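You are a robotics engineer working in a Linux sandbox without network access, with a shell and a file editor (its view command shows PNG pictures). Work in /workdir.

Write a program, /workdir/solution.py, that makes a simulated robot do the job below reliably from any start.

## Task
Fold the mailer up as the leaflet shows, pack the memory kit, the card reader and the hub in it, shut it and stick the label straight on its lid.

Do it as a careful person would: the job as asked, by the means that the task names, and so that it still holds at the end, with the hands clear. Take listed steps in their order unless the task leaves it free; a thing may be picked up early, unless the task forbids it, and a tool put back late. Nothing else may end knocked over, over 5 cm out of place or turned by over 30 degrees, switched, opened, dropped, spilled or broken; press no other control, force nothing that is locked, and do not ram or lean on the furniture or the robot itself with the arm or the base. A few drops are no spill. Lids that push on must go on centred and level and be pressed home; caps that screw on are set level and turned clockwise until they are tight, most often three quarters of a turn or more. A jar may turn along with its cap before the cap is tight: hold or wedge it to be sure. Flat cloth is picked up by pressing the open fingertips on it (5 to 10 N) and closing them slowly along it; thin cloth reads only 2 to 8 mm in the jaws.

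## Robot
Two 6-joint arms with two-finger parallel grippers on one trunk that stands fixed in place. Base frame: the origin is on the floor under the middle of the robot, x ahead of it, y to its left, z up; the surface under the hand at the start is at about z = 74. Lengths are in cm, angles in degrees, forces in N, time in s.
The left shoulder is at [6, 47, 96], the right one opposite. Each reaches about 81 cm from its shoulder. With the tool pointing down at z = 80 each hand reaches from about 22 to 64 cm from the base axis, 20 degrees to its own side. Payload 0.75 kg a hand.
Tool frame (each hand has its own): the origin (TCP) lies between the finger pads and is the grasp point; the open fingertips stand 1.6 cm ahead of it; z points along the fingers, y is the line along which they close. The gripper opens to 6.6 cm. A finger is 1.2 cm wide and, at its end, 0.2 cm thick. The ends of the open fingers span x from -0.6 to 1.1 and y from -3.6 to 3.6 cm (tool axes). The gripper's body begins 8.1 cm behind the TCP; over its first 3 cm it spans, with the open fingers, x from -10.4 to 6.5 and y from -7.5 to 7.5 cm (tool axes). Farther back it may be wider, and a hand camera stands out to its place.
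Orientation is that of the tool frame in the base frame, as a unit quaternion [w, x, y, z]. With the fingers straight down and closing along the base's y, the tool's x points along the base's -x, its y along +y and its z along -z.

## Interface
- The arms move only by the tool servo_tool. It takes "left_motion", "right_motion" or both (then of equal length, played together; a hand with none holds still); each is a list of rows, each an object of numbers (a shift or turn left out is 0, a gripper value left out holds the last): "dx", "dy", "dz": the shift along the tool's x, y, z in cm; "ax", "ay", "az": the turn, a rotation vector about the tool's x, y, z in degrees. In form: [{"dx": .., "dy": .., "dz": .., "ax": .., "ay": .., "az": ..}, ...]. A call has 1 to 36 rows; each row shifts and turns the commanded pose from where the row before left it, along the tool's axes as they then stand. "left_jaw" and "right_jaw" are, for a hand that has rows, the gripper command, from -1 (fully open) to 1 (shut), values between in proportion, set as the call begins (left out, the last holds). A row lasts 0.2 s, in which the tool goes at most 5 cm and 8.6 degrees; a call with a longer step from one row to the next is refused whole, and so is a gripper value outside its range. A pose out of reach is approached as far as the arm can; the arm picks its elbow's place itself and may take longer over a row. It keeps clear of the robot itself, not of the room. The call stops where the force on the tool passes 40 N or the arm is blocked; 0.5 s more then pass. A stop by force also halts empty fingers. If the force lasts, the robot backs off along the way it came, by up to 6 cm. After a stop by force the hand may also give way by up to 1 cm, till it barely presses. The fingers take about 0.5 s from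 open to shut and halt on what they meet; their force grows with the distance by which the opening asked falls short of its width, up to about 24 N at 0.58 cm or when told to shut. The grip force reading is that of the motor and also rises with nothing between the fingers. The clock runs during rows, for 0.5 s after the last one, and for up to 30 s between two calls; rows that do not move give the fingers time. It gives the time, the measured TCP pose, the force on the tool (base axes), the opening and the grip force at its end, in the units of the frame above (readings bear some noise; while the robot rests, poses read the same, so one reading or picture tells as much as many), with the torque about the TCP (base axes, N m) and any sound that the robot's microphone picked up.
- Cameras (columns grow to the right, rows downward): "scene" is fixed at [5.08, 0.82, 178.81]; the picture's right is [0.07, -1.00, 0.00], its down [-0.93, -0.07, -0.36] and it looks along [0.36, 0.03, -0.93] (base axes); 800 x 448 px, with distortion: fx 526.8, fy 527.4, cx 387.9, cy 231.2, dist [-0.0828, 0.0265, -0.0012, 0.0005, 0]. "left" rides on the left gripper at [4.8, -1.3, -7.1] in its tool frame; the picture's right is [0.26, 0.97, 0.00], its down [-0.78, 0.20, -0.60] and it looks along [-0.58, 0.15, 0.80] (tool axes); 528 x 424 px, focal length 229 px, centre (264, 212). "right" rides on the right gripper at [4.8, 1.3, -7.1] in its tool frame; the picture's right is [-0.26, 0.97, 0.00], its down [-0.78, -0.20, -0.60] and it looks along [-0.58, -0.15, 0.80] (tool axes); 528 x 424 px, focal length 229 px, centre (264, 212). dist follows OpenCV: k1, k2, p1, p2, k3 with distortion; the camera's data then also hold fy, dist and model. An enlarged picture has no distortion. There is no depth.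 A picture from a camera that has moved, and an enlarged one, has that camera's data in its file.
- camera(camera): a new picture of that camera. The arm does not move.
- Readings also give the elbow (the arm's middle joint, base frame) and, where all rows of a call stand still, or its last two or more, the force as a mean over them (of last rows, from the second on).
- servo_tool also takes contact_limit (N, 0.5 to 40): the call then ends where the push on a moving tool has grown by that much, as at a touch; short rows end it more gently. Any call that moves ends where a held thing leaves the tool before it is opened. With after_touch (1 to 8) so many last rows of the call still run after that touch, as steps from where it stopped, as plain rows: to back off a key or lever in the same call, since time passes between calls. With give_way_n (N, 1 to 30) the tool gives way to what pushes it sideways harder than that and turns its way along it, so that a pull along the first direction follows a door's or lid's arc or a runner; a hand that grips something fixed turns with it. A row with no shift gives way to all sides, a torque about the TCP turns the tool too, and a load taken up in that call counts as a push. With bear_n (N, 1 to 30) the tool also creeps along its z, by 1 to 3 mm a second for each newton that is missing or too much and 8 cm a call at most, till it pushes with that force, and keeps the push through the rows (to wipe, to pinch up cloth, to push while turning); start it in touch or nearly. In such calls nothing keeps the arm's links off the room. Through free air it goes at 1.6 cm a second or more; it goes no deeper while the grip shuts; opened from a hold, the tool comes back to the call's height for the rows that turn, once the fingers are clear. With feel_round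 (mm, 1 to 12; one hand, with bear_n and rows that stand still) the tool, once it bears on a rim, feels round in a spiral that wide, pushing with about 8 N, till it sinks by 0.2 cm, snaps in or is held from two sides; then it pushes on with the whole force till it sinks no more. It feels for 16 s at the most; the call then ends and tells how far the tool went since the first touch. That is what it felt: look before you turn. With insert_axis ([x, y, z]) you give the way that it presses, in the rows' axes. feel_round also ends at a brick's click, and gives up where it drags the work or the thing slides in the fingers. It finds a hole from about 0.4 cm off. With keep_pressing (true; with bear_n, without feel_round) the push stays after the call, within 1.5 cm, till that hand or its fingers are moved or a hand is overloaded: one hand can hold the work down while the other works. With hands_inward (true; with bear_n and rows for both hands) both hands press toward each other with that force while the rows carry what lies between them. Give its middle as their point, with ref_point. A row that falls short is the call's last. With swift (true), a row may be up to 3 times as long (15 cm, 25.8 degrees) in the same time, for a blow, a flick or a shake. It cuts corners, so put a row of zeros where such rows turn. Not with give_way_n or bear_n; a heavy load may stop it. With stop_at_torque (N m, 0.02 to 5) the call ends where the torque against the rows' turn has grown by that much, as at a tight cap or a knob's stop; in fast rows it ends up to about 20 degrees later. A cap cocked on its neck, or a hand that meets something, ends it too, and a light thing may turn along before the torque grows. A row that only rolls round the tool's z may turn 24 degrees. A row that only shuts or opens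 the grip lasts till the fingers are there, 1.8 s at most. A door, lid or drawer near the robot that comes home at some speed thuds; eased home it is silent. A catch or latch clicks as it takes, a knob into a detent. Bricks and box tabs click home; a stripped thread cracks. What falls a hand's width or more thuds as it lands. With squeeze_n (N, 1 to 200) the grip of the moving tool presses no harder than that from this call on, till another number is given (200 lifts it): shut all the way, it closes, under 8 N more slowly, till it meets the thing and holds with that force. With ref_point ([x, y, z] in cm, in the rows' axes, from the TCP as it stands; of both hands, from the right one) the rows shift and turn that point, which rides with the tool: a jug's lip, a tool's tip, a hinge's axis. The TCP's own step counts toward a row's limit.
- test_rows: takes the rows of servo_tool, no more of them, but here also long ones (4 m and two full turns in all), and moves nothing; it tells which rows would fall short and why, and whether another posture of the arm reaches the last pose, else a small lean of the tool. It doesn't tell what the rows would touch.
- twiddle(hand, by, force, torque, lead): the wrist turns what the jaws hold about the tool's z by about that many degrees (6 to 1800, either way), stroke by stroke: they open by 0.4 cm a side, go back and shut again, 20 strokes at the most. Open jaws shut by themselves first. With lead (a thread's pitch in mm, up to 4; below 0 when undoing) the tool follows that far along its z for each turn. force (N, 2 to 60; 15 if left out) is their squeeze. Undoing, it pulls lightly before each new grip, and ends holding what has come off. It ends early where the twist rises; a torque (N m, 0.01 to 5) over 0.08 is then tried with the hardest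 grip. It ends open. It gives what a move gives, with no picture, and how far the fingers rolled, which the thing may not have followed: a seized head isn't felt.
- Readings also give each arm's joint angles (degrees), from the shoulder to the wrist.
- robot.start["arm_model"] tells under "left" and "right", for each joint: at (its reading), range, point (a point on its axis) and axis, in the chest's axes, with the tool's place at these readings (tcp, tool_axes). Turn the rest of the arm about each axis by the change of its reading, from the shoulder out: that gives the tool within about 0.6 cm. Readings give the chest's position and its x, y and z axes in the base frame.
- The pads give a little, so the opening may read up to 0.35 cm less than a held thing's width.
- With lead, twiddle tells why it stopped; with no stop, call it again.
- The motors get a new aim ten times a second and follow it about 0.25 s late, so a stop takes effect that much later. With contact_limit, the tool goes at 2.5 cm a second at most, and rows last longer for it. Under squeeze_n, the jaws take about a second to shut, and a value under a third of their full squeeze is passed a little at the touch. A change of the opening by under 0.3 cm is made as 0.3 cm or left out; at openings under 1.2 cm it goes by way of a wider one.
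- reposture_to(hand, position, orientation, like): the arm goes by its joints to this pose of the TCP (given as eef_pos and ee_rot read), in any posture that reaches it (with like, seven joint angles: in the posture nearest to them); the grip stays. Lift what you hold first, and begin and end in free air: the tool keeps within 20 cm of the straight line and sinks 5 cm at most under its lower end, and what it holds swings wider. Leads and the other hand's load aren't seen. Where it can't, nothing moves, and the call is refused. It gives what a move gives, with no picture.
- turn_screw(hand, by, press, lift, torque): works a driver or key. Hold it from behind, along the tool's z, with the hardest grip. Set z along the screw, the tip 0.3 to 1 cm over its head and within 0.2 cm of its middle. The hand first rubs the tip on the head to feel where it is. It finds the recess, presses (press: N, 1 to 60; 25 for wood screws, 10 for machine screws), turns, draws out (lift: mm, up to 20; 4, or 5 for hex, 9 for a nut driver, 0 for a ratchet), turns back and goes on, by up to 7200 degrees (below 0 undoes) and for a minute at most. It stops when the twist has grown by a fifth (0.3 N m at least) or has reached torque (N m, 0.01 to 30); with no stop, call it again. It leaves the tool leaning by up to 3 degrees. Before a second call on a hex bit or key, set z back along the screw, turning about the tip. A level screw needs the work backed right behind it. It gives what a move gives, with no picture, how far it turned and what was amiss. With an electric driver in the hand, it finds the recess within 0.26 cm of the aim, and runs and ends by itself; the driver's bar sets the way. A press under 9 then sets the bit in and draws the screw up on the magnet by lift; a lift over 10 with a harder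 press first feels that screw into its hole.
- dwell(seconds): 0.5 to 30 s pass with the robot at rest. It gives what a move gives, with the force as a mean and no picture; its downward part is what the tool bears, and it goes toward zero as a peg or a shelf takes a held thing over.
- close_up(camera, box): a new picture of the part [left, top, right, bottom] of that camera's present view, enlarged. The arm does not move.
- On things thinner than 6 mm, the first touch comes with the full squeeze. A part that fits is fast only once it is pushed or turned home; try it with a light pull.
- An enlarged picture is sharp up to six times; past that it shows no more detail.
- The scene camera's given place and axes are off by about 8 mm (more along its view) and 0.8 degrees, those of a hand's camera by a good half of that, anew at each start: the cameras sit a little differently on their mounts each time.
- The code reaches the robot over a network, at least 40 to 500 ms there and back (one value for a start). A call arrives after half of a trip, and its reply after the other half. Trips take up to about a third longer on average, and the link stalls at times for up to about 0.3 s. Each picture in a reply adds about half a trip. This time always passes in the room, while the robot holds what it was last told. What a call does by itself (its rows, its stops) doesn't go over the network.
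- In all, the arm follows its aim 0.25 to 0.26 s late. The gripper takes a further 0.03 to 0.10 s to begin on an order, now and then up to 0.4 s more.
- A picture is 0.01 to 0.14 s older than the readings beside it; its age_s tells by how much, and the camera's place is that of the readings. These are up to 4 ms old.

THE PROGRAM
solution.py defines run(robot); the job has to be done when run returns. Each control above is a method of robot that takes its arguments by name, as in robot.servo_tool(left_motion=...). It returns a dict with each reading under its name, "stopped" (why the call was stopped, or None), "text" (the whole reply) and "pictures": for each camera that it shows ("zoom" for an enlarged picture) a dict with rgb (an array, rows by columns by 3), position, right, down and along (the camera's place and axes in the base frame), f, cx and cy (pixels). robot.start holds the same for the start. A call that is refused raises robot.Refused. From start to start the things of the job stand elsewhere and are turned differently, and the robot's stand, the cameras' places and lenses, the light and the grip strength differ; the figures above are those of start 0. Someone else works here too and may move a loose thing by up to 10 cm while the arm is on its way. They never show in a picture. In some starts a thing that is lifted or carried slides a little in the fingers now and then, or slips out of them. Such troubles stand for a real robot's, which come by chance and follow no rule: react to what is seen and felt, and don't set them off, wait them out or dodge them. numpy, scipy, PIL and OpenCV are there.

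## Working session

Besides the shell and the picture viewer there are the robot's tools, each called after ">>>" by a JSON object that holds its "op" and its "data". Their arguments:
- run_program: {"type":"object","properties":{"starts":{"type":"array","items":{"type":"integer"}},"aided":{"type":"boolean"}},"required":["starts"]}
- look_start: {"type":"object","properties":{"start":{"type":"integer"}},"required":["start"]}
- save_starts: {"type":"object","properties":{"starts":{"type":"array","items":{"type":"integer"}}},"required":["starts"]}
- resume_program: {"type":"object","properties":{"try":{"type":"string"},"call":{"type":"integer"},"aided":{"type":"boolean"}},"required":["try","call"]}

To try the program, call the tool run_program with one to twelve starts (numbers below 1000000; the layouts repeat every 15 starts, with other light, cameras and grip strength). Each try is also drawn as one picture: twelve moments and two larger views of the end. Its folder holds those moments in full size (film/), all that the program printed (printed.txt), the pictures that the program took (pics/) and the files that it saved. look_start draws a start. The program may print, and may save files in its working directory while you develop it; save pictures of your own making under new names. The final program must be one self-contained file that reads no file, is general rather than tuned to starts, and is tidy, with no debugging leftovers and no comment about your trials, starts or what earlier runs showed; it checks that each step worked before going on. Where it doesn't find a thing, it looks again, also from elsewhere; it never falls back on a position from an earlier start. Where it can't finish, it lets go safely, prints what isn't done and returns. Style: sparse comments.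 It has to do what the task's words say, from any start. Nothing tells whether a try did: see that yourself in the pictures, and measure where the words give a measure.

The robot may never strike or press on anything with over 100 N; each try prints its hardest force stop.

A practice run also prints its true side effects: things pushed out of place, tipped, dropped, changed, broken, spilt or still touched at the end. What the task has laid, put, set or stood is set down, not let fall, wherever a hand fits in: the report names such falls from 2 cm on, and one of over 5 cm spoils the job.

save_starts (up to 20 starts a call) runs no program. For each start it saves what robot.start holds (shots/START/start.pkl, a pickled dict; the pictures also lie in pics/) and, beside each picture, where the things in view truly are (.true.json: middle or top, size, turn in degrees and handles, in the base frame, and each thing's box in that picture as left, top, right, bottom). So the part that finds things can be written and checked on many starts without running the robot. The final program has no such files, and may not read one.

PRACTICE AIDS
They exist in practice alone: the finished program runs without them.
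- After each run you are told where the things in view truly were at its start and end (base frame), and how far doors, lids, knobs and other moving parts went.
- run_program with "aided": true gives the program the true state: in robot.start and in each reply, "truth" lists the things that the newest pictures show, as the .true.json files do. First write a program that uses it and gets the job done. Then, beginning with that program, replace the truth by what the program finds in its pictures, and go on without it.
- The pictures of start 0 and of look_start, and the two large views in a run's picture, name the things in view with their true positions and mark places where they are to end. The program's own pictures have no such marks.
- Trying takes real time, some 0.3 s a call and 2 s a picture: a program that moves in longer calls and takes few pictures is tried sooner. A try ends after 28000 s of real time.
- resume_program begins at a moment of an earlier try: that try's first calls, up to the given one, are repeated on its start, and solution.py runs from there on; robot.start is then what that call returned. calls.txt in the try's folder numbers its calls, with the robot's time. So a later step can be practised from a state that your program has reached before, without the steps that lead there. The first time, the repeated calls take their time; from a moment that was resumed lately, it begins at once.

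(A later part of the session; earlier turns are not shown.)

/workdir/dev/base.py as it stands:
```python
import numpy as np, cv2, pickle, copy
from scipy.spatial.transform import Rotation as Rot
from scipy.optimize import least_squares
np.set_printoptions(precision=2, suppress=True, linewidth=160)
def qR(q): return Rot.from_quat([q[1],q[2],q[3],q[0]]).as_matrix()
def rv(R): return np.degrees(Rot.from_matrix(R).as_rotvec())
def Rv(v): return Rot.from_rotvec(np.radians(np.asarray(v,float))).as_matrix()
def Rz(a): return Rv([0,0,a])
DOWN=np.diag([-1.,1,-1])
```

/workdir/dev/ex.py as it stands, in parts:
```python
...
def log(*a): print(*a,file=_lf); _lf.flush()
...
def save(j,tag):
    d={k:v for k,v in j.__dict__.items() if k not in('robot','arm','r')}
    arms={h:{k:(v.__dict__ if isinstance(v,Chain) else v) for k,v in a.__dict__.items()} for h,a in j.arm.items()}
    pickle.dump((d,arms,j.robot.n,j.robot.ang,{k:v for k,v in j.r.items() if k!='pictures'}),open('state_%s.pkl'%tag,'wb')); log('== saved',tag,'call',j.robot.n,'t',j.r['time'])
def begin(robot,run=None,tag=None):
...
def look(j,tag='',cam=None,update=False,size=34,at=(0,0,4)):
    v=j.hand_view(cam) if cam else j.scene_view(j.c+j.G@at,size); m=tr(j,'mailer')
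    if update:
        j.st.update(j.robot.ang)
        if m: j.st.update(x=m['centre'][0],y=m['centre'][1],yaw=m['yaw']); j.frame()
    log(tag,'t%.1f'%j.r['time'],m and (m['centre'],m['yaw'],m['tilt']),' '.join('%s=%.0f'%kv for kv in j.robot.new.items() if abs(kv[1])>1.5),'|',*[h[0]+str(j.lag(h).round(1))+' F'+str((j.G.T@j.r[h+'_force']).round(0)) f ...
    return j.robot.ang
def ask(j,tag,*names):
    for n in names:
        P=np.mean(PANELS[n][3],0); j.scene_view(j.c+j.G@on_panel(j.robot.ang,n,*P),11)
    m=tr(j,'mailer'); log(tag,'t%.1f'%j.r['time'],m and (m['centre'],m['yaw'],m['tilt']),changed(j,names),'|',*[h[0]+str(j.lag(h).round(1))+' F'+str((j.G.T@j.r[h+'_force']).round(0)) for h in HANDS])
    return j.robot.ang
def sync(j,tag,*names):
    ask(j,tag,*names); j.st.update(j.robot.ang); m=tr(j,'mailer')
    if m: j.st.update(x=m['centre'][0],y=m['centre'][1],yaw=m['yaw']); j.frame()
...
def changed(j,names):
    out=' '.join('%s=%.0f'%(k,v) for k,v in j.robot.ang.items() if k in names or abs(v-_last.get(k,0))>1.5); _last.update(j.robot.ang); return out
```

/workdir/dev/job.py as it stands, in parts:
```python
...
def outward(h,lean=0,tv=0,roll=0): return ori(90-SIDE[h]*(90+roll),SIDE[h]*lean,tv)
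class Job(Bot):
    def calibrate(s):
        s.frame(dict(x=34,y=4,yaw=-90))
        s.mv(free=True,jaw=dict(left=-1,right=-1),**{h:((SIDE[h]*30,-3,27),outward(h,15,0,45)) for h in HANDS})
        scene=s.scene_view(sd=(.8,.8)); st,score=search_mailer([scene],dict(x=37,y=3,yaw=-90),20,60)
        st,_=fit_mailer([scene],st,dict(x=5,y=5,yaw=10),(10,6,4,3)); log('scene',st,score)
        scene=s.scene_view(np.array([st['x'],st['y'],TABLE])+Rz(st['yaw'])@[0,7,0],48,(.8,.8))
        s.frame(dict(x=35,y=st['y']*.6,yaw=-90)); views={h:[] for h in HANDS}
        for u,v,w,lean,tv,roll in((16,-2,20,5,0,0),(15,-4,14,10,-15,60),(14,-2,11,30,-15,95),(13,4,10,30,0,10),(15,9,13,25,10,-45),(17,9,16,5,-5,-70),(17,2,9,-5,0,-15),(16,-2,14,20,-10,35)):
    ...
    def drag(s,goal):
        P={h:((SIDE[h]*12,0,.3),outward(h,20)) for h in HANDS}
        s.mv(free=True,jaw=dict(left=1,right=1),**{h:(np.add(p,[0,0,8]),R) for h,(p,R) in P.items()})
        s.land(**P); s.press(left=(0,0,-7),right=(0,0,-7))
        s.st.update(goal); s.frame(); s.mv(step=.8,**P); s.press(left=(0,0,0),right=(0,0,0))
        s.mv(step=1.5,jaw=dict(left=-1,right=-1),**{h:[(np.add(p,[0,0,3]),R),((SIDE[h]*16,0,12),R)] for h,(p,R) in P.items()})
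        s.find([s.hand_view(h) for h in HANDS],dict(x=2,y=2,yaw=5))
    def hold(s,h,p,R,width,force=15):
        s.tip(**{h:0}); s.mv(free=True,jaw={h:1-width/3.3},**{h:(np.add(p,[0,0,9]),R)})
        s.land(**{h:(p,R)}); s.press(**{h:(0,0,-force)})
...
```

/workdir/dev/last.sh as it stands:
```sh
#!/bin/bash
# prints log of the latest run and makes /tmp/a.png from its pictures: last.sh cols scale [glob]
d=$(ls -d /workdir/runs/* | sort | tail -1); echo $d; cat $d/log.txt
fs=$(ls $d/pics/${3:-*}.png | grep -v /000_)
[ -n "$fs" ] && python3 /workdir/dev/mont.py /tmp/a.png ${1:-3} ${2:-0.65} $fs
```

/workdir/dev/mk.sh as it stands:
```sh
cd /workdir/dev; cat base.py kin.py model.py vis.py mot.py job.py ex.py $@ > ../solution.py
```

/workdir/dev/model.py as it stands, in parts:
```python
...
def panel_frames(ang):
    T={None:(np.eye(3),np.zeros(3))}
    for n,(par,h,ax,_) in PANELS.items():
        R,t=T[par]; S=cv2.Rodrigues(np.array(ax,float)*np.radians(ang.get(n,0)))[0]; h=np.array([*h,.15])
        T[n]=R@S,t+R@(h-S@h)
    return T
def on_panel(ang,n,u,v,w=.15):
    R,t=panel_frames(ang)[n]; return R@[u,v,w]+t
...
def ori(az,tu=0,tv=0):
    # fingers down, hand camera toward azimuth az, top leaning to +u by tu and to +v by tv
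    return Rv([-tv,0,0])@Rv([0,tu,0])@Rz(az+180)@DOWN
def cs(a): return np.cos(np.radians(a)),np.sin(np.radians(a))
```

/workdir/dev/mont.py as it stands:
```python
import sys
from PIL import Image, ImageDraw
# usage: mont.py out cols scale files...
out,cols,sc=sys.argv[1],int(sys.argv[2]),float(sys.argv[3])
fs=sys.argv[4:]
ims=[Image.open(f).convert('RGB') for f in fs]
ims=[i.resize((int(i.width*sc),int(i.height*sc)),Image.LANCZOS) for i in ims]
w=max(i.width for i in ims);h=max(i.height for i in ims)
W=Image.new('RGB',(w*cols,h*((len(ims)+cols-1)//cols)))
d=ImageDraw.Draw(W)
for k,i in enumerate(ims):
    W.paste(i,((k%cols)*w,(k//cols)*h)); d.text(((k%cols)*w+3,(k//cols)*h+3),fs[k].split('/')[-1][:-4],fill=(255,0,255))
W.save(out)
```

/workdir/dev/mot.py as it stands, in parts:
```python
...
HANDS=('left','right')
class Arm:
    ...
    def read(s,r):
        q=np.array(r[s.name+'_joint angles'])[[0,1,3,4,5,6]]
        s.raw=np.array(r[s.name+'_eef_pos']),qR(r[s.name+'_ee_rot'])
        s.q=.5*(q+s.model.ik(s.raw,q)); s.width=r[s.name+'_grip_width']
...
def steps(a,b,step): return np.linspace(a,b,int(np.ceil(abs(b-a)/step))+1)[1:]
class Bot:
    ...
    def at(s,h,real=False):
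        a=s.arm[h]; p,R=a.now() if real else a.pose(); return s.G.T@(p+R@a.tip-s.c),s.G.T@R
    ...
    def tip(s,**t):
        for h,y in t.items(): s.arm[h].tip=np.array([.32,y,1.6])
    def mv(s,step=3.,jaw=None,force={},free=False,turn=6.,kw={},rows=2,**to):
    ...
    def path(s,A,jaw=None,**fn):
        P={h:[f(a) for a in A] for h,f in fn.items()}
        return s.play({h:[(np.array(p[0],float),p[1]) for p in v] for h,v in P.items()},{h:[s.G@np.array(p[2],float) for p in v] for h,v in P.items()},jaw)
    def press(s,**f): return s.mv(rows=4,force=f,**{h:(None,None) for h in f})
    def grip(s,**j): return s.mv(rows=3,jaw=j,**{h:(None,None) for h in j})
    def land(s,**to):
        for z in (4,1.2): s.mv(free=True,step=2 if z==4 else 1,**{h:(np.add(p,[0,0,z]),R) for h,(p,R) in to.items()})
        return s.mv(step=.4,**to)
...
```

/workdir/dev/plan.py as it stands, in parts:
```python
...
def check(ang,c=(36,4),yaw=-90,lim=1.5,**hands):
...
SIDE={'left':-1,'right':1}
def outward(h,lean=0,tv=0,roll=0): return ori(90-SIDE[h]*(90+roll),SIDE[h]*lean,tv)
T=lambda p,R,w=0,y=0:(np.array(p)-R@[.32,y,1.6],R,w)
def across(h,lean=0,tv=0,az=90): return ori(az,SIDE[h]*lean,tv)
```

```bash
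cd /workdir
cat >> dev/job.py <<'E'
    def upright(s,h,wall):
        sd=SIDE[h]; name='ear'+wall[0].upper()+'LR'[sd>0]; vs=1 if wall=='back' else -1; a0=s.st[wall]; s.tip(**{h:0})
        def arc(a,load=0):
            p=on_panel({wall:a,name:np.interp(a,[a0,93],[s.st[name],88])},name,sd*12.4,vs*8.4)
            return p,across(h,0,vs*(75-a)*.6-6),(0,0,-load*np.interp(a,[a0,93],[3,8]))
        p,R,_=arc(a0); s.mv(free=True,jaw={h:-.3},**{h:(p+[0,0,7],R)}); s.land(**{h:(p,R)}); s.grip(**{h:1}); log('ear grip',s.arm[h].width)
        s.path(steps(a0,94,4),**{h:lambda a:arc(a,1)}); ask(s,'up',wall,name)
        s.press(**{h:(0,0,0)}); s.grip(**{h:-.3}); s.mv(free=True,**{h:(s.at(h)[0]+[0,0,7],None)}); sync(s,'rest',wall,name)
    def prise_side(s,h,o,push=5,top=60):
        sd=SIDE[h]; n='LR'[sd>0]; s.tip(**{h:-sd*3.3}); s.mv(free=True,jaw={h:-1},**{h:((sd*22,0,10),across(h))})
        s.hold(o,(-sd*2.5,-1,.3),across(o,10),0,17)
        def arc(a):
            c,k=cs(a); N=np.interp(a,[0,10],[0,1.7]); F=np.interp(a,[0,40,70],[push,push,push*.6])
            return on_panel({'outer'+n:a},'outer'+n,sd*22.3,0)-[0,0,np.interp(a,[0,60],[.2,.5])],across(h,np.interp(a,[0,8,60],[-3,0,-15])),(-sd*(F*c+N*k),0,-F*k+N*c)
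        p,R,F=arc(0); s.land(**{h:(p+[sd*1.3,0,0],R)}); s.mv(step=.3,force={h:F,o:(sd*3,0,-17)},**{h:(p,R),o:(None,None)}); look(s,'touch',h)
        for a0,a1 in((0,20),(20,40),(40,top)): s.path(steps(a0,a1,2.5),**{h:arc}); ask(s,'side %d'%a1,'outer'+n,'top'+n,'inner'+n)
        p,R=s.at(h); s.mv(free=True,step=1.5,force={h:(0,0,0),o:(0,0,-17)},**{h:[(p+[sd*2,0,2],R),(p+[sd*5,0,4],across(h))],o:(None,None)})
        sync(s,'rest','outer'+n,'top'+n,'inner'+n)
E
sed -i 's/^class Job(Bot):/def across(h,lean=0,tv=0): return ori(-90,SIDE[h]*lean,tv)\nclass Job(Bot):/' dev/job.py
cat > dev/e15.py <<'E'
def run(robot):
    j=begin(robot,'034','ears'); sync(j,'start','back','front','lid')
    j.drag(dict(x=38,y=5,yaw=-90)); sync(j,'dragged','front','back')
    j.mv(free=True,**{h:((SIDE[h]*18,-2,15),across(h,10)) for h in HANDS})
    j.upright('left','front'); j.upright('left','back'); look(j); save(j,'up')
    j.prise_side('left','right'); look(j); save(j,'s1')
E
sh dev/mk.sh e15.py
python3 - <<'E'
exec(open('/workdir/dev/plan.py').read())
A=lambda h,lean=0,tv=0: ori(-90,SIDE[h]*lean,tv)
ang=dict(front=66,back=61,lid=-30,earFL=70,earFR=82,earBL=77,earBR=76)
print(check(ang,(34,6),left=T((-12,0,.3),outward('left',20)),right=T((12,0,.3),outward('right',20))))
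for wall,vs,name in(('front',-1,'earFL'),('back',1,'earBL')):
  for a in(ang[wall],94):
    g={**ang,wall:a}; p=on_panel(g,name,-12.4,vs*8.4); print(wall,a,p,check(g,(37,5),left=T(p,A('left',0,vs*(75-a)*.6-6),4)))
ang=dict(front=82,back=77,lid=-33,earFL=80,earFR=82,earBL=80,earBR=76)
for h,o in(('left','right'),('right','left')):
  sd=SIDE[h]; n='LR'[sd>0]
  for a,l in((0,0),(40,-10),(60,-15)):
    g={**ang,'outer'+n:a}; p=on_panel(g,'outer'+n,sd*22.3,0); print(h,a,check(g,(37,5),**{h:T(p,A(h,l),6.6,-sd*3.3),o:T((-sd*2.5,-1,.3),A(o,10))}))
E
```

```text
 l: q[ 38.  28. 119.  39.  26. -86.] f+/outerL -0.1 f-/outerL -0.1 r: q[ 50.  38.  98.  25.  31. -60.] f+/outerR -0.1 f-/outerR -0.1 hands 14.1
front 66 [-10.16  -3.7    4.18]  l: q[ 54.  25. 110. -15.  39.  64.]
front 94 [-10.16  -2.     2.91]  l: q[45. 34. 96.  5. 54. 42.]
back 61 [-9.76  3.95  4.38]  l: q[42. 38. 84.  2. 59. 41.]
back 94 [-9.76  1.89  2.9 ]  l: q[ 50.  31. 104. -23.  36.  68.]
left 0  l: q[ 36.  30. 111.   0.  39.  36.] f+/innerL -0.1 f-/outerL -0.1 f-/topL -0.0 r: q[56. 54. 61.  7. 56. 53.] f+/floor 0.0 f-/floor -0.0 hands 8.3
left 40  l: q[44. 26. 99. -8. 62. 48.] f+/innerL -0.1 r: q[56. 54. 61.  7. 56. 53.] f+/floor 0.0 f-/floor -0.0 hands 4.8
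left 60  l: q[ 48.  30.  87. -10.  75.  52.] f+/innerL -0.1 r: q[56. 54. 61.  7. 56. 53.] f+/floor 0.0 f-/floor -0.0 hands 2.7
right 0  r: q[46. 38. 94.  0. 48. 46.] f+/outerR -0.1 f+/topR -0.0 f-/innerR -0.1 l: q[50. 40. 90. 10. 42. 43.] f+/floor -0.0 f-/floor 0.0 hands 8.3
right 40  r: q[52. 39. 76. -6. 73. 54.] f-/innerR -0.1 l: q[50. 40. 90. 10. 42. 43.] f+/floor -0.0 f-/floor 0.0 hands 4.8
right 60  r: q[55. 46. 58. -8. 88. 56.] f-/innerR -0.1 l: q[50. 40. 90. 10. 42. 43.] f+/floor -0.0 f-/floor 0.0 hands 2.7
```

```bash
cd /workdir; sed -i 's/P={h:((SIDE\[h\]\*12,0,.3),outward(h,20)) for h in HANDS}/P={h:((SIDE[h]*13.3,0,.3),outward(h,20)) for h in HANDS}/' dev/job.py; sh dev/mk.sh e15.py
```

```text
(no output)
```

>>> {"op": "resume_program", "data": {"try": "runs/034_start3", "call": 231, "aided": true}}

```text
start 3: the program ran to its end; ended at 397 s after 71 calls; force stops 0; side effects: post mailer is still touched; picture: runs/035_start3/film.png
truly, at the start (base frame, cm): mailer middle [35.4, 11.3, 74.1], turned -87.0 degrees; memory kit middle [45.4, 42.0, 75.2], turned 82.0 degrees; mailer inside top [35.8, 11.3, 74.3], turned -87.0 degrees; card reader middle [52.9, 40.9, 75.2], turned 82.0 degrees; hub middle [60.5, 39.9, 75.2], turned 82.0 degrees; label middle [32.9, -32.3, 81.5], turned -95.0 degrees; mailer right outer wall middle [35.9, -1.3, 74.1], turned to -0.0 degrees (shut 90.0, open 0.0); mailer right wall top middle [36.1, -4.8, 74.1], turned to 0.0 degrees (shut 90.0, open 0.0); mailer right inner wall middle [36.2, -8.4, 74.1], turned to 0.0 degrees (shut 90.0, open 0.0); mailer right front ear middle [27.4, -0.4, 74.1], turned to -0.0 degrees (shut 90.0, open 0.0); mailer right back ear middle [44.4, 0.3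, 74.1], turned to 0.0 degrees (shut 90.0, open 0.0); mailer left inner wall middle [34.5, 31.0, 74.1], turned to 0.0 degrees (shut 90.0, open 0.0); mailer left wall top middle [34.6, 27.5, 74.1], turned to 0.0 degrees (shut 90.0, open 0.0); order tray middle [52.9, 40.9, 74.4], turned 82.0 degrees; mailer left back ear middle [43.3, 23.1, 74.1], turned to 0.0 degrees (shut 90.0, open 0.0); mailer front wall middle [26.7, 10.9, 74.1], turned to 0.0 degrees (shut 90.0, open 0.0)
truly, at the end (base frame, cm): mailer middle [38.4, 4.4, 74.1], turned -91.0 degrees; memory kit middle [45.4, 42.0, 75.2], turned 82.0 degrees; mailer inside top [38.8, 4.3, 74.3], turned -91.0 degrees; card reader middle [52.9, 40.9, 75.2], turned 82.0 degrees; hub middle [60.5, 39.9, 75.2], turned 82.0 degrees; label middle [32.9, -32.3, 81.5], turned -95.0 degrees; mailer front wall middle [32.6, 4.4, 77.3], turned to 82.5 degrees (shut 90.0, open 0.0); mailer right front ear middle [34.8, -4.9, 77.5], turned to 81.5 degrees (shut 90.0, open 0.0); mailer back wall middle [44.5, 4.3, 77.3], turned to 77.3 degrees (shut 90.0, open 0.0); mailer right back ear middle [42.1, -5.3, 77.7], turned to 75.4 degrees (shut 90.0, open 0.0); mailer right outer wall middle [38.2, -8.2, 74.2], turned to 0.0 degrees (shut 90.0, open 0.0); mailer left front ear middle [35.0, 14.2, 77.5], turned to 70.4 degrees (shut 90.0, open 0.0); mailer right wall top middle [38.2, -11.8, 74.2], turned to 0.2 degrees (shut 90.0, open 0.0); mailer left back ear middle [42.4, 13.8, 77.7], turned to 76.7 degrees (shut 90.0, open 0.0); mailer left lid wing middle [49.2, 14.8, 84.1], turned to -1.0 degrees (shut 90.0, open 0.0); mailer lid middle [49.0, 4.2, 84.1], turned to -33.6 degrees (shut 90.0, open 0.0)
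truly, parts that move: mailer right outer wall turns from 90 (shut) to 0 (open) degrees: -0 at the start, -0 to -0 on the way, 0 at the end; mailer right wall top turns from 90 (shut) to 0 (open) degrees: 0 at the start, 0 to 0.2 on the way, 0.2 at the end; mailer right inner wall turns from 90 (shut) to 0 (open) degrees: 0 at the start, 0 to 0.1 on the way, 0.1 at the end; mailer right front ear turns from 90 (shut) to 0 (open) degrees: -0 at the start, -10.4 to 157 on the way, 81.5 at the end; mailer right back ear turns from 90 (shut) to 0 (open) degrees: 0 at the start, -11 to 146.3 on the way, 75.4 at the end; mailer left inner wall turns from 90 (shut) to 0 (open) degrees: 0 at the start, 0 to 0.3 on the way, 0.3 at the end; mailer left wall top turns from 90 (shut) to 0 (open) degrees: 0 at the start, -0.1 to 0.2 on the way, 0.2 at the end; mailer left back ear turns from 90 (shut) to 0 (open) degrees: 0 at the start, -11 to 147.5 on the way, 76.7 at the end
```

```bash
cd /workdir; dev/last.sh 4 0.5 | cut -c1-260
```

```text
/workdir/runs/035_start3
start t314.0 ([34.1, 5.8, 74.1], -88.0, 0) earFL=70 earBL=77 front=66 earFR=82 earBR=76 back=61 lid=-30 | l[-0.2 -0.   0. ] F[ 4.  5. -1.] r[-0.  -0.1  0.1] F[ 1.  1. -5.]
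find {'x': np.float64(38.7), 'y': np.float64(5.5), 'yaw': np.float64(-92.4)} 310 571
dragged t331.4 ([38.5, 5.2, 74.2], -93.0, 0) front=66 back=64 | l[-0.1  0.1 -0.1] F[ 1.  0. -6.] r[ 0.2  0.  -0.2] F[-3.  3. -3.]
ear grip 0.18
up t346.1 ([38.7, 5.3, 74.1], -93.0, 0) earFL=89 front=93 lid=-34 | l[-0.2  0.3 -0.1] F[-7. -6. 12.] r[0.1 0.3 0.2] F[-2.  1. -3.]
rest t352.1 ([38.7, 5.2, 74.1], -93.0, 0) earFL=71 front=83 | l[-0.2  0.4 -0.3] F[-0. -0. -4.] r[0.  0.3 0.3] F[-2.  3. -3.]
ear grip 0.18
up t361.7 ([38.9, 5.4, 74.2], -91.0, 0) earBL=90 back=84 | l[-0.4  0.5  0.4] F[-1.  3. 10.] r[0.  0.3 0.4] F[-1.  2. -2.]
rest t367.0 ([38.4, 4.5, 74.1], -90.0, 0) earBL=77 back=78 | l[ 0.6 -0.2 -0.2] F[-1.  1. -5.] r[-0.1  0.3  0.5] F[ 0.  3. -2.]
 t367.0 ([38.4, 4.5, 74.1], -90.0, 0) earBL=77 earFL=70 lid=-34 back=78 front=82 earFR=82 | l[ 0.6 -0.2 -0.2] F[-1.  1. -5.] r[-0.   0.3  0.5] F[ 0.  3. -2.]
== saved up call 274 t 367.0
touch t383.3 ([38.4, 4.3, 74.1], -91.0, 0) front=82 earFR=82 back=77 earBR=75 earFL=70 earBL=77 | l[0.3 0.5 0.5] F[-10.  -3.   9.] r[ 0.  -0.  -0.1] F[ 6. -1. 22.]
side 20 t386.0 ([38.4, 4.3, 74.1], -91.0, 0) innerL=0 topL=0 outerL=-0 | l[ 1.4 -0.3  0. ] F[-1.  0. -5.] r[ 0.  -0.  -0.1] F[ 4. -1. 22.]
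side 40 t389.4 ([38.4, 4.3, 74.1], -91.0, 0) innerL=0 topL=0 outerL=-0 | l[ 1.3 -0.4 -0.1] F[-5. -5.  0.] r[ 0.  -0.  -0.1] F[ 3. -0. 22.]
side 60 t392.8 ([38.4, 4.4, 74.1], -91.0, 0) innerL=0 topL=0 outerL=-0 | l[ 1.  -0.3 -0.1] F[-6. -5.  1.] r[ 0.  -0.  -0.1] F[ 5.  1. 21.]
rest t395.7 ([38.4, 4.4, 74.1], -91.0, 0) innerL=0 topL=0 outerL=-0 | l[ 0.1  0.1 -0.3] F[ 6.  7. -0.] r[ 0.  -0.  -0.1] F[-1.  3. 20.]
 t395.7 ([38.4, 4.4, 74.1], -91.0, 0) front=82 earFR=82 back=77 earBR=75 earFL=70 earBL=77 lid=-34 | l[ 0.1  0.1 -0.3] F[ 5.  7. -0.] r[ 0.  -0.  -0.1] F[-1.  3. 20.]
== saved s1 call 302 t 395.7
```

View /tmp/a.png

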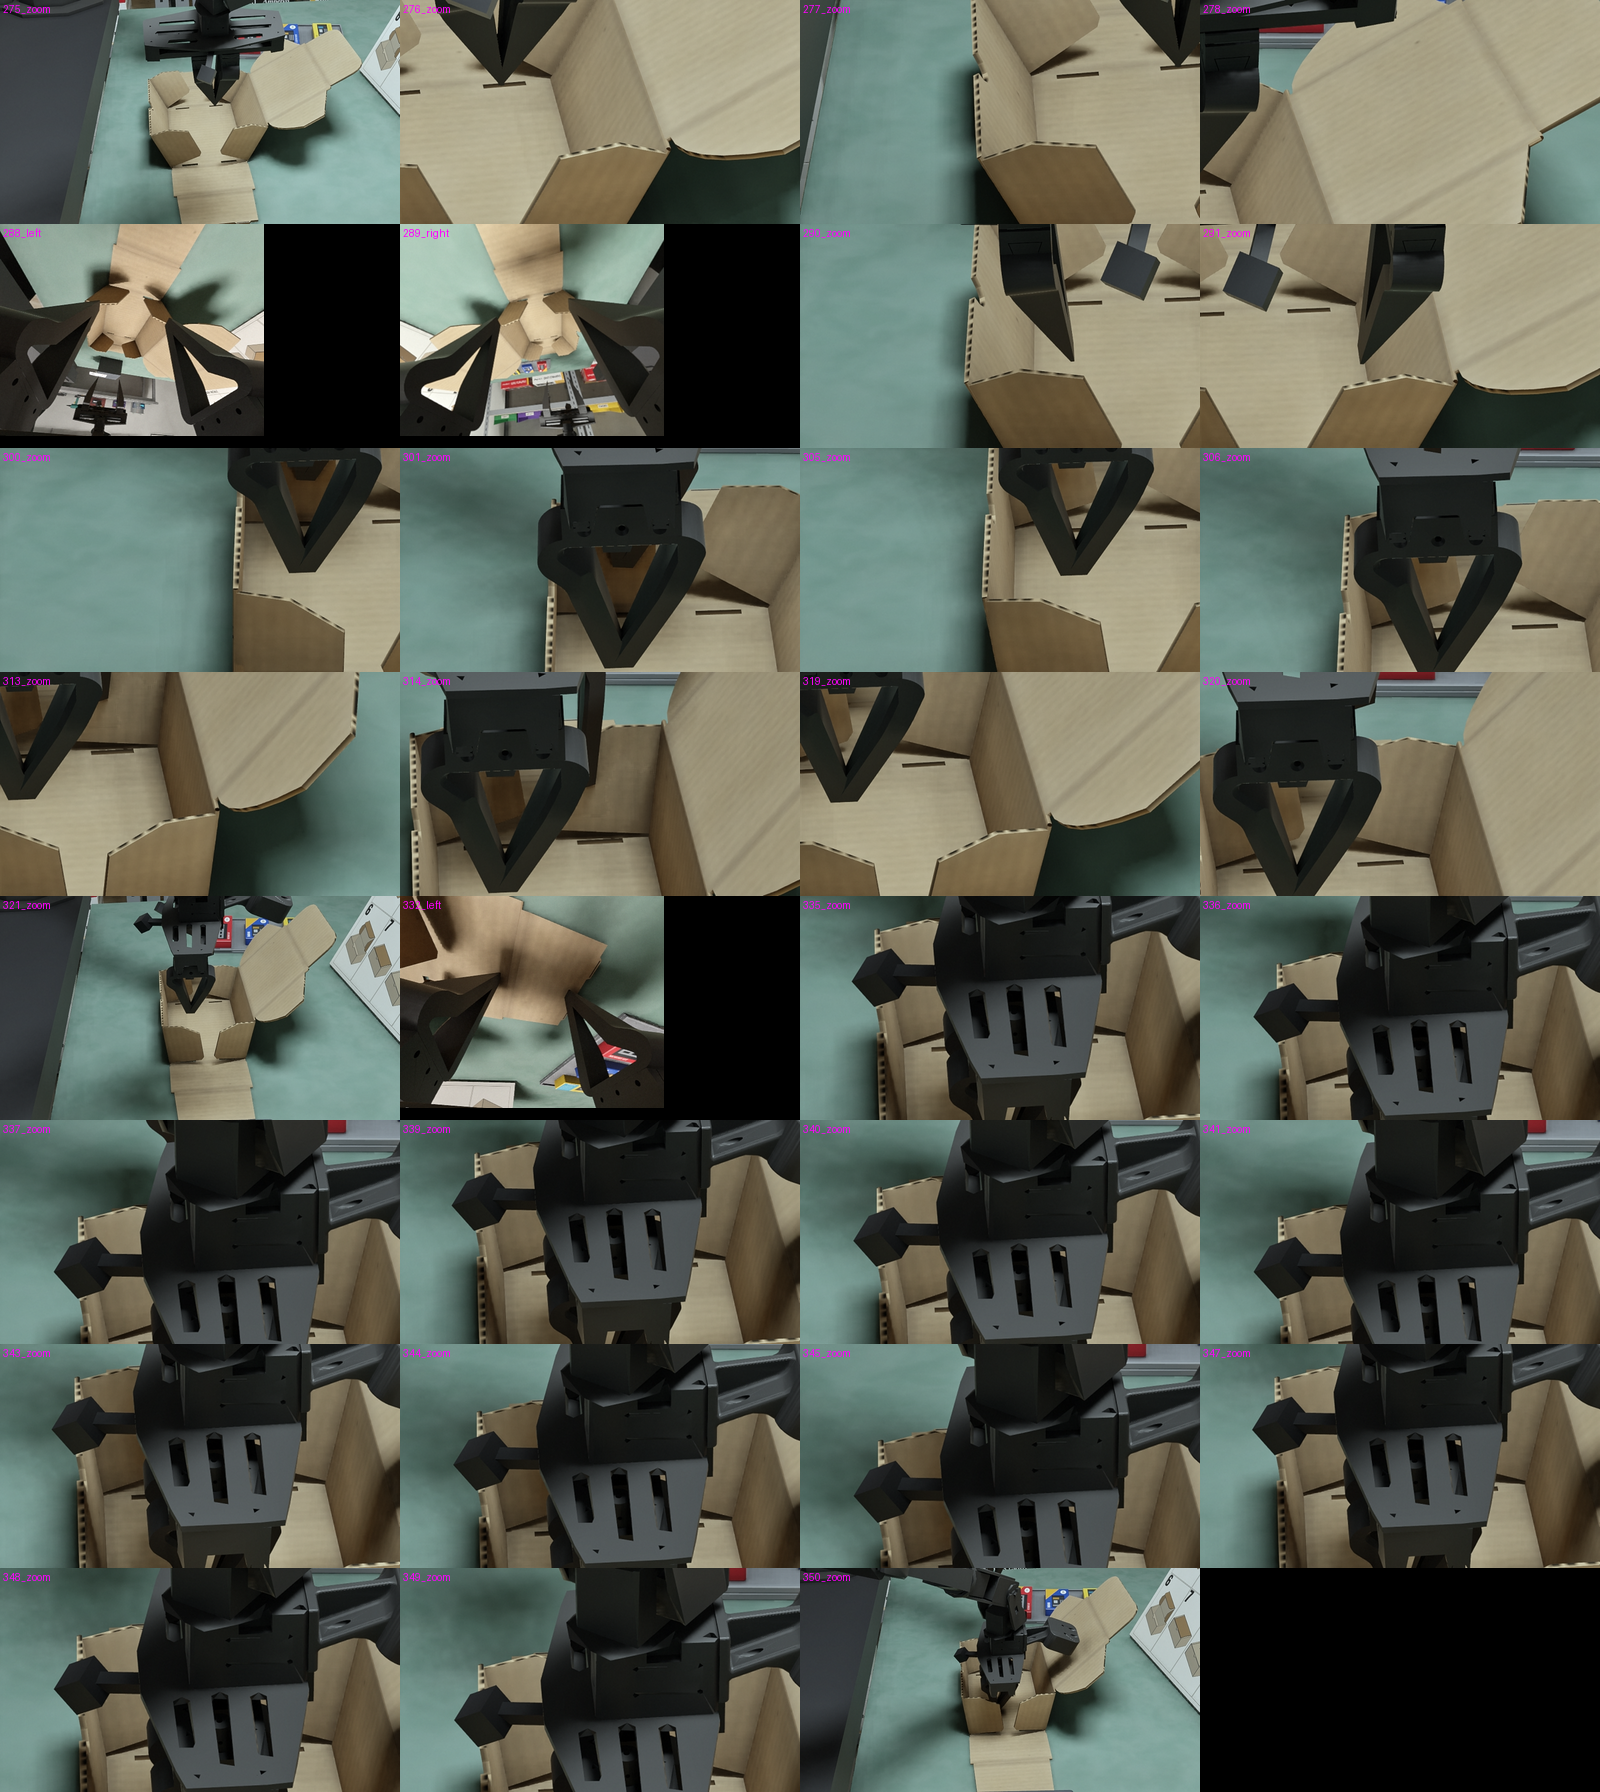

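```bash
cd /workdir; ls runs/035_start3/pics | grep left.png
```

```text
288_left.png
332_left.png
```

```bash
cd /workdir; sed -i 's/np.interp(a,\[0,8,60\],\[-3,0,-15\])/np.interp(a,[0,12,60],[7,0,-15])/' dev/job.py
python3 - <<'E'
s=open('/workdir/dev/ex.py').read()
s=s.replace("""    for n in names:
        P=np.mean""","""    for n in names[:1] if one else names:
        P=np.mean""").replace("def ask(j,tag,*names):","def ask(j,tag,*names,one=False):")
open('/workdir/dev/ex.py','w').write(s)
E
cat > dev/e15.py <<'E'
def run(robot):
    j=begin(robot,'035','up')
    j.prise_side('left','right'); look(j); save(j,'s1')
E
sh dev/mk.sh e15.py
```

```text
(no output)
```

>>> {"op": "resume_program", "data": {"try": "runs/035_start3", "call": 274, "aided": true}}

```text
start 3: the program ran to its end; ended at 398 s after 28 calls; force stops 0; side effects: post mailer is still touched; picture: runs/036_start3/film.png
truly, at the start (base frame, cm): mailer middle [35.4, 11.3, 74.1], turned -87.0 degrees; memory kit middle [45.4, 42.0, 75.2], turned 82.0 degrees; mailer inside top [35.8, 11.3, 74.3], turned -87.0 degrees; card reader middle [52.9, 40.9, 75.2], turned 82.0 degrees; hub middle [60.5, 39.9, 75.2], turned 82.0 degrees; label middle [32.9, -32.3, 81.5], turned -95.0 degrees; mailer right outer wall middle [35.9, -1.3, 74.1], turned to -0.0 degrees (shut 90.0, open 0.0); mailer right wall top middle [36.1, -4.8, 74.1], turned to 0.0 degrees (shut 90.0, open 0.0); mailer right inner wall middle [36.2, -8.4, 74.1], turned to 0.0 degrees (shut 90.0, open 0.0); mailer right front ear middle [27.4, -0.4, 74.1], turned to -0.0 degrees (shut 90.0, open 0.0); mailer right back ear middle [44.4, 0.3, 74.1], turned to 0.0 degrees (shut 90.0, open 0.0);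 mailer left inner wall middle [34.5, 31.0, 74.1], turned to 0.0 degrees (shut 90.0, open 0.0); mailer left wall top middle [34.6, 27.5, 74.1], turned to 0.0 degrees (shut 90.0, open 0.0); order tray middle [52.9, 40.9, 74.4], turned 82.0 degrees; mailer left back ear middle [43.3, 23.1, 74.1], turned to 0.0 degrees (shut 90.0, open 0.0); mailer front wall middle [26.7, 10.9, 74.1], turned to 0.0 degrees (shut 90.0, open 0.0)
truly, at the end (base frame, cm): mailer middle [38.4, 4.5, 74.1], turned -90.0 degrees; memory kit middle [45.4, 42.0, 75.2], turned 82.0 degrees; mailer inside top [38.8, 4.5, 74.3], turned -90.0 degrees; card reader middle [52.9, 40.9, 75.2], turned 82.0 degrees; hub middle [60.5, 39.9, 75.2], turned 82.0 degrees; label middle [32.9, -32.3, 81.5], turned -95.0 degrees; mailer front wall middle [32.6, 4.5, 77.3], turned to 82.5 degrees (shut 90.0, open 0.0); mailer right front ear middle [34.8, -4.8, 77.5], turned to 81.5 degrees (shut 90.0, open 0.0); mailer back wall middle [44.5, 4.4, 77.3], turned to 77.6 degrees (shut 90.0, open 0.0); mailer right back ear middle [42.1, -5.1, 77.7], turned to 75.4 degrees (shut 90.0, open 0.0); mailer right outer wall middle [38.3, -8.1, 74.2], turned to 0.0 degrees (shut 90.0, open 0.0); mailer left front ear middle [34.9, 14.3, 77.5], turned to 70.5 degrees (shut 90.0, open 0.0); mailer right wall top middle [38.3, -11.7, 74.2], turned to 0.2 degrees (shut 90.0, open 0.0); mailer left back ear middle [42.3, 14.0, 77.7], turned to 76.8 degrees (shut 90.0, open 0.0); mailer left lid wing middle [49.1, 15.0, 84.1], turned to -1.0 degrees (shut 90.0, open 0.0); mailer lid middle [49.0, 4.4, 84.1], turned to -33.6 degrees (shut 90.0, open 0.0)
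truly, parts that move: mailer right outer wall turns from 90 (shut) to 0 (open) degrees: -0 at the start, -0 to -0 on the way, 0 at the end; mailer right wall top turns from 90 (shut) to 0 (open) degrees: 0 at the start, 0 to 0.2 on the way, 0.2 at the end; mailer right inner wall turns from 90 (shut) to 0 (open) degrees: 0 at the start, 0 to 0.1 on the way, 0.1 at the end; mailer right front ear turns from 90 (shut) to 0 (open) degrees: -0 at the start, -0 to 82 on the way, 81.5 at the end; mailer right back ear turns from 90 (shut) to 0 (open) degrees: 0 at the start, 0 to 75.8 on the way, 75.4 at the end; mailer left inner wall turns from 90 (shut) to 0 (open) degrees: 0 at the start, 0 to 28.2 on the way, 12.2 at the end; mailer left wall top turns from 90 (shut) to 0 (open) degrees: 0 at the start, 0 to 15 on the way, 0.5 at the end; mailer left back ear turns from 90 (shut) to 0 (open) degrees: 0 at the start, 0 to 90 on the way, 76.8 at the end
```

```bash
cd /workdir; dev/last.sh 2 0.7 '*left' | cut -c1-260
```

```text
/workdir/runs/036_start3
touch t383.3 ([38.4, 4.5, 74.1], -90.0, 0) front=82 earFR=82 back=78 earBR=75 earFL=70 earBL=77 | l[-0.6  0.1  0. ] F[-16.  -8.   6.] r[-0.1 -0.1 -0.1] F[ 5.  0. 21.]
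side 20 t386.0 ([38.4, 4.5, 74.1], -90.0, 0) innerL=28 topL=15 outerL=-0 earFL=70 earBL=77 front=82 earFR=82 earBR=75 back=78 lid=-34 | l[0.2 0.1 0.1] F[-6. -1. -2.] r[-0.1 -0.  -0.1] F[ 4.  0. 20.]
side 40 t389.4 ([38.4, 4.5, 74.1], -90.0, 0) innerL=12 topL=0 outerL=0 | l[ 1.2 -0.4  0. ] F[-6. -4.  1.] r[-0.1 -0.  -0.1] F[ 5.  0. 22.]
side 60 t393.2 ([38.4, 4.5, 74.1], -90.0, 0) innerL=12 topL=0 outerL=0 | l[ 0.8 -0.3 -0. ] F[-6. -4.  2.] r[-0.1 -0.  -0.1] F[ 4.  1. 20.]
rest t396.1 ([38.4, 4.5, 74.1], -90.0, 0) innerL=12 topL=-9 outerL=4 | l[-0.   0.1 -0.2] F[ 6.  6. -1.] r[-0.1 -0.  -0.1] F[-5.  5. 21.]
 t396.1 ([38.4, 4.5, 74.1], -90.0, 0) front=82 earFR=82 back=78 earBR=75 earFL=70 earBL=77 lid=-34 innerL=12 | l[-0.   0.1 -0.2] F[ 6.  6. -1.] r[-0.1 -0.  -0.1] F[-5.  5. 21.]
== saved s1 call 302 t 396.1
```

```bash
cd /workdir; python3 - <<'E'
s=open('/workdir/dev/job.py').read()
i=s.index("    def prise_side(")
s=s[:i]+'''    def prise_side(s,h,o,push=8,top=70):
        sd=SIDE[h]; n='LR'[sd>0]; s.tip(**{h:-sd*3.3}); s.mv(free=True,jaw={h:-1},**{h:((sd*22,0,10),across(h))})
        s.hold(o,(-sd*2.5,-1,.3),across(o,10),0,17)
        def arc(a):
            c,k=cs(a); N=np.interp(a,[0,12],[0,3.3]); F=np.interp(a,[0,30,70],[push,push,push*.4])
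            return on_panel({'inner'+n:a},'inner'+n,sd*22.3,0)-[0,0,np.interp(a,[0,60],[.2,.4])],across(h,np.interp(a,[0,14,60],[7,0,-12])),(-sd*(F*c+N*k),0,-F*k+N*c)
        p,R,F=arc(0); s.land(**{h:(p+[sd*1.3,0,0],R)}); s.mv(step=.3,force={h:F,o:(sd*5,0,-17)},**{h:(p,R),o:(None,None)}); look(s,'touch',h)
        for a0,a1 in((0,20),(20,40),(40,top)): s.path(steps(a0,a1,3),**{h:arc}); look(s,'side %d'%a1,h)
        p,R=s.at(h); s.mv(free=True,step=1.5,force={h:(0,0,0),o:(0,0,-17)},**{h:[(p+[sd*1.5,0,2],R),(p+[sd*5,0,4],across(h))],o:(None,None)})
        look(s,'rest',h,update=True)
    def raise_side(s,h,o):
        sd=SIDE[h]; n='LR'[sd>0]; s.tip(**{h:0}); c0=s.st['inner'+n]; R=across(h,25)
        def lift(c):
            p=on_panel({'inner'+n:c},'inner'+n,sd*22.7,0,0)+[sd*.3,0,-np.interp(c,[c0,80],[1.7,1.7])]
            return p,R,(-sd*np.interp(c,[c0,80],[0,4]),0,0)
        def arc(a):
            F,t=panel_frames({'outer'+n:a,'top'+n:np.interp(a,[0,20],[0,8]),'inner'+n:np.interp(a,[0,20],[80,72])})['inner'+n]
            return F@[sd*21,0,-.15]+t,R,F[:,2]*4
        p=lift(c0)[0]; s.mv(free=True,jaw={h:1},**{h:(p+[sd*1.5,0,6],R)}); s.land(**{h:(p+[sd*1.5,0,0],R)}); s.mv(step=.5,**{h:(p,R)})
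        s.path(steps(c0,80,4),**{h:lift}); look(s,'inner up',h)
        for a0,a1 in((0,30),(30,60),(60,92)): s.path(steps(a0,a1,3),**{h:arc}); ask(s,'outer %d'%a1,'outer'+n,one=True); look(s,'',h)
'''
open('/workdir/dev/job.py','w').write(s)
E
cat > dev/e15.py <<'E'
def run(robot):
    j=begin(robot,'035','up')
    j.prise_side('left','right'); save(j,'s1')
    if j.st['innerL']<25: return
    j.raise_side('left','right'); save(j,'s2')
E
sh dev/mk.sh e15.py
```

```text
(no output)
```

>>> {"op": "resume_program", "data": {"try": "runs/035_start3", "call": 274, "aided": true}}

```text
start 3: the program ran to its end; ended at 416 s after 35 calls; force stops 0; side effects: post mailer is still touched; picture: runs/037_start3/film.png
truly, at the start (base frame, cm): mailer middle [35.4, 11.3, 74.1], turned -87.0 degrees; memory kit middle [45.4, 42.0, 75.2], turned 82.0 degrees; mailer inside top [35.8, 11.3, 74.3], turned -87.0 degrees; card reader middle [52.9, 40.9, 75.2], turned 82.0 degrees; hub middle [60.5, 39.9, 75.2], turned 82.0 degrees; label middle [32.9, -32.3, 81.5], turned -95.0 degrees; mailer right outer wall middle [35.9, -1.3, 74.1], turned to -0.0 degrees (shut 90.0, open 0.0); mailer right wall top middle [36.1, -4.8, 74.1], turned to 0.0 degrees (shut 90.0, open 0.0); mailer right inner wall middle [36.2, -8.4, 74.1], turned to 0.0 degrees (shut 90.0, open 0.0); mailer right front ear middle [27.4, -0.4, 74.1], turned to -0.0 degrees (shut 90.0, open 0.0); mailer right back ear middle [44.4, 0.3, 74.1], turned to 0.0 degrees (shut 90.0, open 0.0); mailer left inner wall middle [34.5, 31.0, 74.1], turned to 0.0 degrees (shut 90.0, open 0.0); mailer left wall top middle [34.6, 27.5, 74.1], turned to 0.0 degrees (shut 90.0, open 0.0);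 order tray middle [52.9, 40.9, 74.4], turned 82.0 degrees; mailer left back ear middle [43.3, 23.1, 74.1], turned to 0.0 degrees (shut 90.0, open 0.0); mailer front wall middle [26.7, 10.9, 74.1], turned to 0.0 degrees (shut 90.0, open 0.0)
truly, at the end (base frame, cm): mailer middle [38.4, 4.4, 74.1], turned -91.0 degrees; memory kit middle [45.4, 42.0, 75.2], turned 82.0 degrees; mailer inside top [38.8, 4.4, 74.3], turned -91.0 degrees; card reader middle [52.9, 40.9, 75.2], turned 82.0 degrees; hub middle [60.5, 39.9, 75.2], turned 82.0 degrees; label middle [32.9, -32.3, 81.5], turned -95.0 degrees; mailer front wall middle [32.6, 4.5, 77.3], turned to 82.5 degrees (shut 90.0, open 0.0); mailer right front ear middle [34.8, -4.9, 77.5], turned to 81.5 degrees (shut 90.0, open 0.0); mailer back wall middle [44.6, 4.3, 77.3], turned to 77.4 degrees (shut 90.0, open 0.0); mailer left back ear middle [42.4, 13.9, 77.7], turned to 76.7 degrees (shut 90.0, open 0.0); mailer left front ear middle [35.0, 14.2, 77.5], turned to 70.4 degrees (shut 90.0, open 0.0); mailer right back ear middle [42.1, -5.3, 77.7], turned to 75.4 degrees (shut 90.0, open 0.0); mailer right outer wall middle [38.2, -8.2, 74.2], turned to 0.0 degrees (shut 90.0, open 0.0); mailer lid middle [49.1, 4.2, 84.1], turned to -33.6 degrees (shut 90.0, open 0.0); mailer left outer wall middle [38.7, 17.0, 74.2], turned to 0.8 degrees (shut 90.0, open 0.0); mailer left lid wing middle [49.3, 14.8, 84.1], turned to -1.0 degrees (shut 90.0, open 0.0)
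truly, parts that move: mailer right outer wall turns from 90 (shut) to 0 (open) degrees: -0 at the start, -0 to -0 on the way, 0 at the end; mailer right wall top turns from 90 (shut) to 0 (open) degrees: 0 at the start, 0 to 0.2 on the way, 0.2 at the end; mailer right inner wall turns from 90 (shut) to 0 (open) degrees: 0 at the start, 0 to 0 on the way, 0 at the end; mailer right front ear turns from 90 (shut) to 0 (open) degrees: -0 at the start, -0 to 81.5 on the way, 81.5 at the end; mailer right back ear turns from 90 (shut) to 0 (open) degrees: 0 at the start, 0 to 75.4 on the way, 75.4 at the end; mailer left inner wall turns from 90 (shut) to 0 (open) degrees: 0 at the start, 0 to 78.8 on the way, 41.9 at the end; mailer left wall top turns from 90 (shut) to 0 (open) degrees: 0 at the start, -0.7 to 12.8 on the way, -0.7 at the end; mailer left back ear turns from 90 (shut) to 0 (open) degrees: 0 at the start, 0 to 76.8 on the way, 76.7 at the end
```

```bash
cd /workdir; dev/last.sh 3 0.6 '*left' | cut -c1-260
```

```text
/workdir/runs/037_start3
touch t383.4 ([38.4, 4.4, 74.1], -91.0, 0) front=82 earFR=82 back=77 earBR=75 earFL=70 earBL=77 | l[-0.6  0.   0. ] F[-18. -10.   5.] r[-0.2 -0.1 -0.1] F[ 4.  2. 21.]
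side 20 t385.8 ([38.4, 4.4, 74.1], -91.0, 0) innerL=9 topL=8 front=82 earFR=82 back=77 earBR=75 earFL=70 earBL=77 | l[-0.6  0.2  0. ] F[-19.  -6.   4.] r[-0.1 -0.1 -0.1] F[ 4.  3. 22.]
side 40 t388.3 ([38.4, 4.4, 74.1], -91.0, 0) innerL=21 topL=13 front=82 earFR=82 back=77 earBR=75 earFL=70 earBL=77 | l[-0.8  0.3  0.1] F[-19.  -7.   8.] r[-0.1 -0.1 -0.1] F[ 4.  2. 22.]
side 70 t391.5 ([38.4, 4.4, 74.1], -91.0, 0) innerL=79 front=82 earFL=70 earBL=77 earFR=82 back=77 earBR=75 | l[0.6 0.2 1. ] F[-8. -5. 15.] r[-0.1 -0.1 -0.1] F[ 4.  1. 21.]
rest t393.6 ([38.4, 4.4, 74.1], -91.0, 0) front=82 earFR=82 back=77 earBR=75 innerL=38 earFL=70 earBL=77 | l[ 0.2  0.1 -0.1] F[ 5.  6. -2.] r[-0.1 -0.1 -0.1] F[-2.  3. 22.]
== saved s1 call 293 t 393.6
inner up t404.3 ([38.4, 4.4, 74.1], -91.0, 0) innerL=76 front=82 topL=9 earFR=82 back=77 earBR=75 earFL=70 earBL=77 | l[0.6 0.1 0.3] F[-2.  0. -1.] r[-0.1 -0.1 -0.1] F[-1.  1. 22.]
outer 30 t407.5 ([38.4, 4.4, 74.1], -91.0, 0) innerL=42 outerL=1 earFL=70 earBL=77 front=82 earFR=82 earBR=75 back=77 lid=-34 | l[ 0.7 -0.4  0.1] F[-0.  0. -4.] r[-0.1 -0.1 -0.1] F[-0.  2. 21.]
 t407.5 ([38.4, 4.4, 74.1], -91.0, 0) front=82 earFR=82 back=77 earFL=70 earBR=75 earBL=77 innerL=42 | l[ 0.7 -0.4  0.1] F[-0.  0. -4.] r[-0.1 -0.1 -0.1] F[-0.  2. 21.]
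outer 60 t410.9 ([38.4, 4.4, 74.1], -91.0, 0) outerL=1 | l[ 0.4 -0.4 -0.3] F[-5. -7.  2.] r[-0.1 -0.1 -0.1] F[-1.  1. 22.]
 t410.9 ([38.4, 4.4, 74.1], -91.0, 0) front=82 earFR=82 back=77 earFL=70 earBL=77 earBR=75 | l[ 0.4 -0.4 -0.3] F[-5. -7.  2.] r[-0.1 -0.1 -0.1] F[-1.  1. 22.]
outer 92 t414.7 ([38.4, 4.4, 74.1], -91.0, 0) outerL=1 | l[-0.1 -0.2 -0.3] F[-5. -5.  2.] r[-0.1 -0.1 -0.1] F[-2.  2. 21.]
 t414.7 ([38.4, 4.4, 74.1], -91.0, 0) front=82 earFR=82 back=77 earBL=77 earFL=70 earBR=75 lid=-34 | l[-0.1 -0.2 -0.3] F[-5. -5.  2.] r[-0.1 -0.1 -0.1] F[-2.  2. 21.]
== saved s2 call 309 t 414.7
```

View /tmp/a.png

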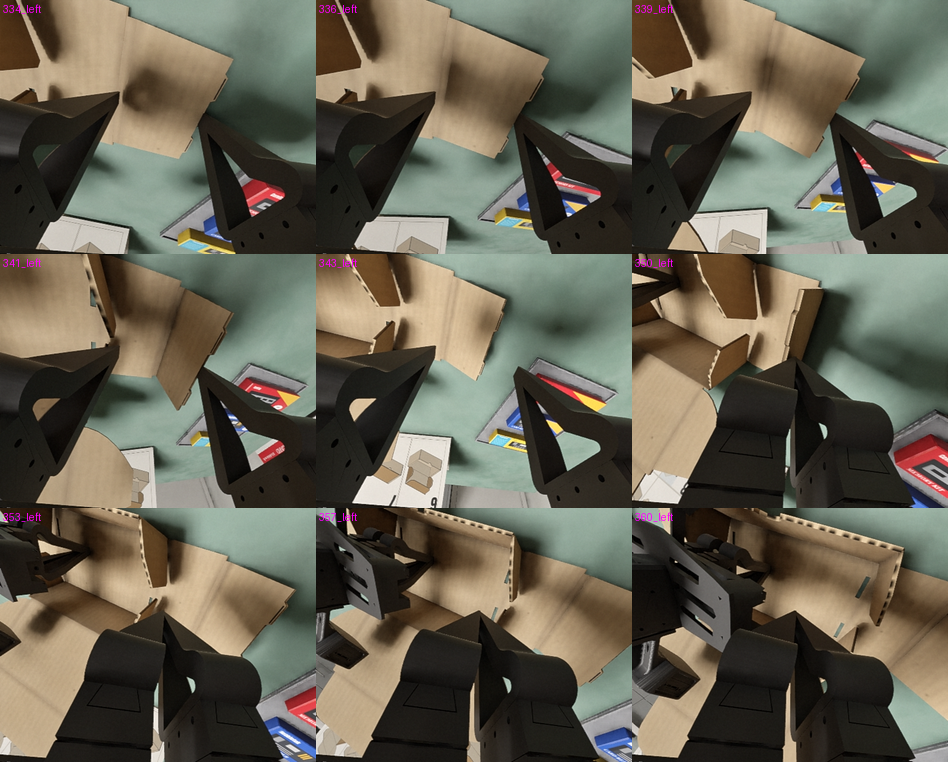

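```bash
cd /workdir; python3 - <<'E'
s=open('/workdir/dev/job.py').read()
i=s.index("    def raise_side(")
s=s[:i]+'''    def raise_side(s,h,o):
        sd=SIDE[h]; n='LR'[sd>0]; s.tip(**{h:0}); c0=s.st['inner'+n]; R=across(h,32)
        def lift(c):
            p=on_panel({'inner'+n:c},'inner'+n,sd*22.7,0,0); d=np.interp(c,[c0,80],[2,3])
            return p+[sd*(.3-d*.17),0,-d],R,(-sd*np.interp(c,[c0,80],[0,4]),0,0)
        def arc(a):
            F,t=panel_frames({'outer'+n:a,'top'+n:np.interp(a,[0,20],[0,10]),'inner'+n:np.interp(a,[0,20],[80,76])})['inner'+n]
            return F@[sd*19.8,0,-.15]+t,R,F[:,2]*6
        p=lift(c0)[0]; s.mv(free=True,jaw={h:1},**{h:(p+[sd*1.5,0,6],R)}); s.land(**{h:(p+[sd*1.5,0,0],R)}); s.mv(step=.5,**{h:(p,R)})
        s.path(steps(c0,80,4),**{h:lift}); look(s,'inner up',h)
        for a0,a1 in((0,6),(6,12),(12,18),(18,30),(30,60),(60,92)): s.path(steps(a0,a1,3),**{h:arc}); look(s,'outer %d'%a1,h); log('   tip',s.at(h,True)[0])
'''
s=s.replace("[0,14,60],[7,0,-12]","[0,14,60],[7,0,-5]").replace("push=8,top=70","push=8,top=66")
open('/workdir/dev/job.py','w').write(s)
s=open('/workdir/dev/ex.py').read()
s=s.replace("""' '.join('%s=%.0f'%kv for kv in j.robot.new.items() if abs(kv[1])>1.5)""","changed(j,())")
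open('/workdir/dev/ex.py','w').write(s)
E
cat > dev/e15.py <<'E'
def run(robot):
    j=begin(robot,'037','s1'); changed(j,())
    j.raise_side('left','right'); save(j,'s2')
E
sh dev/mk.sh e15.py
```

```text
(no output)
```

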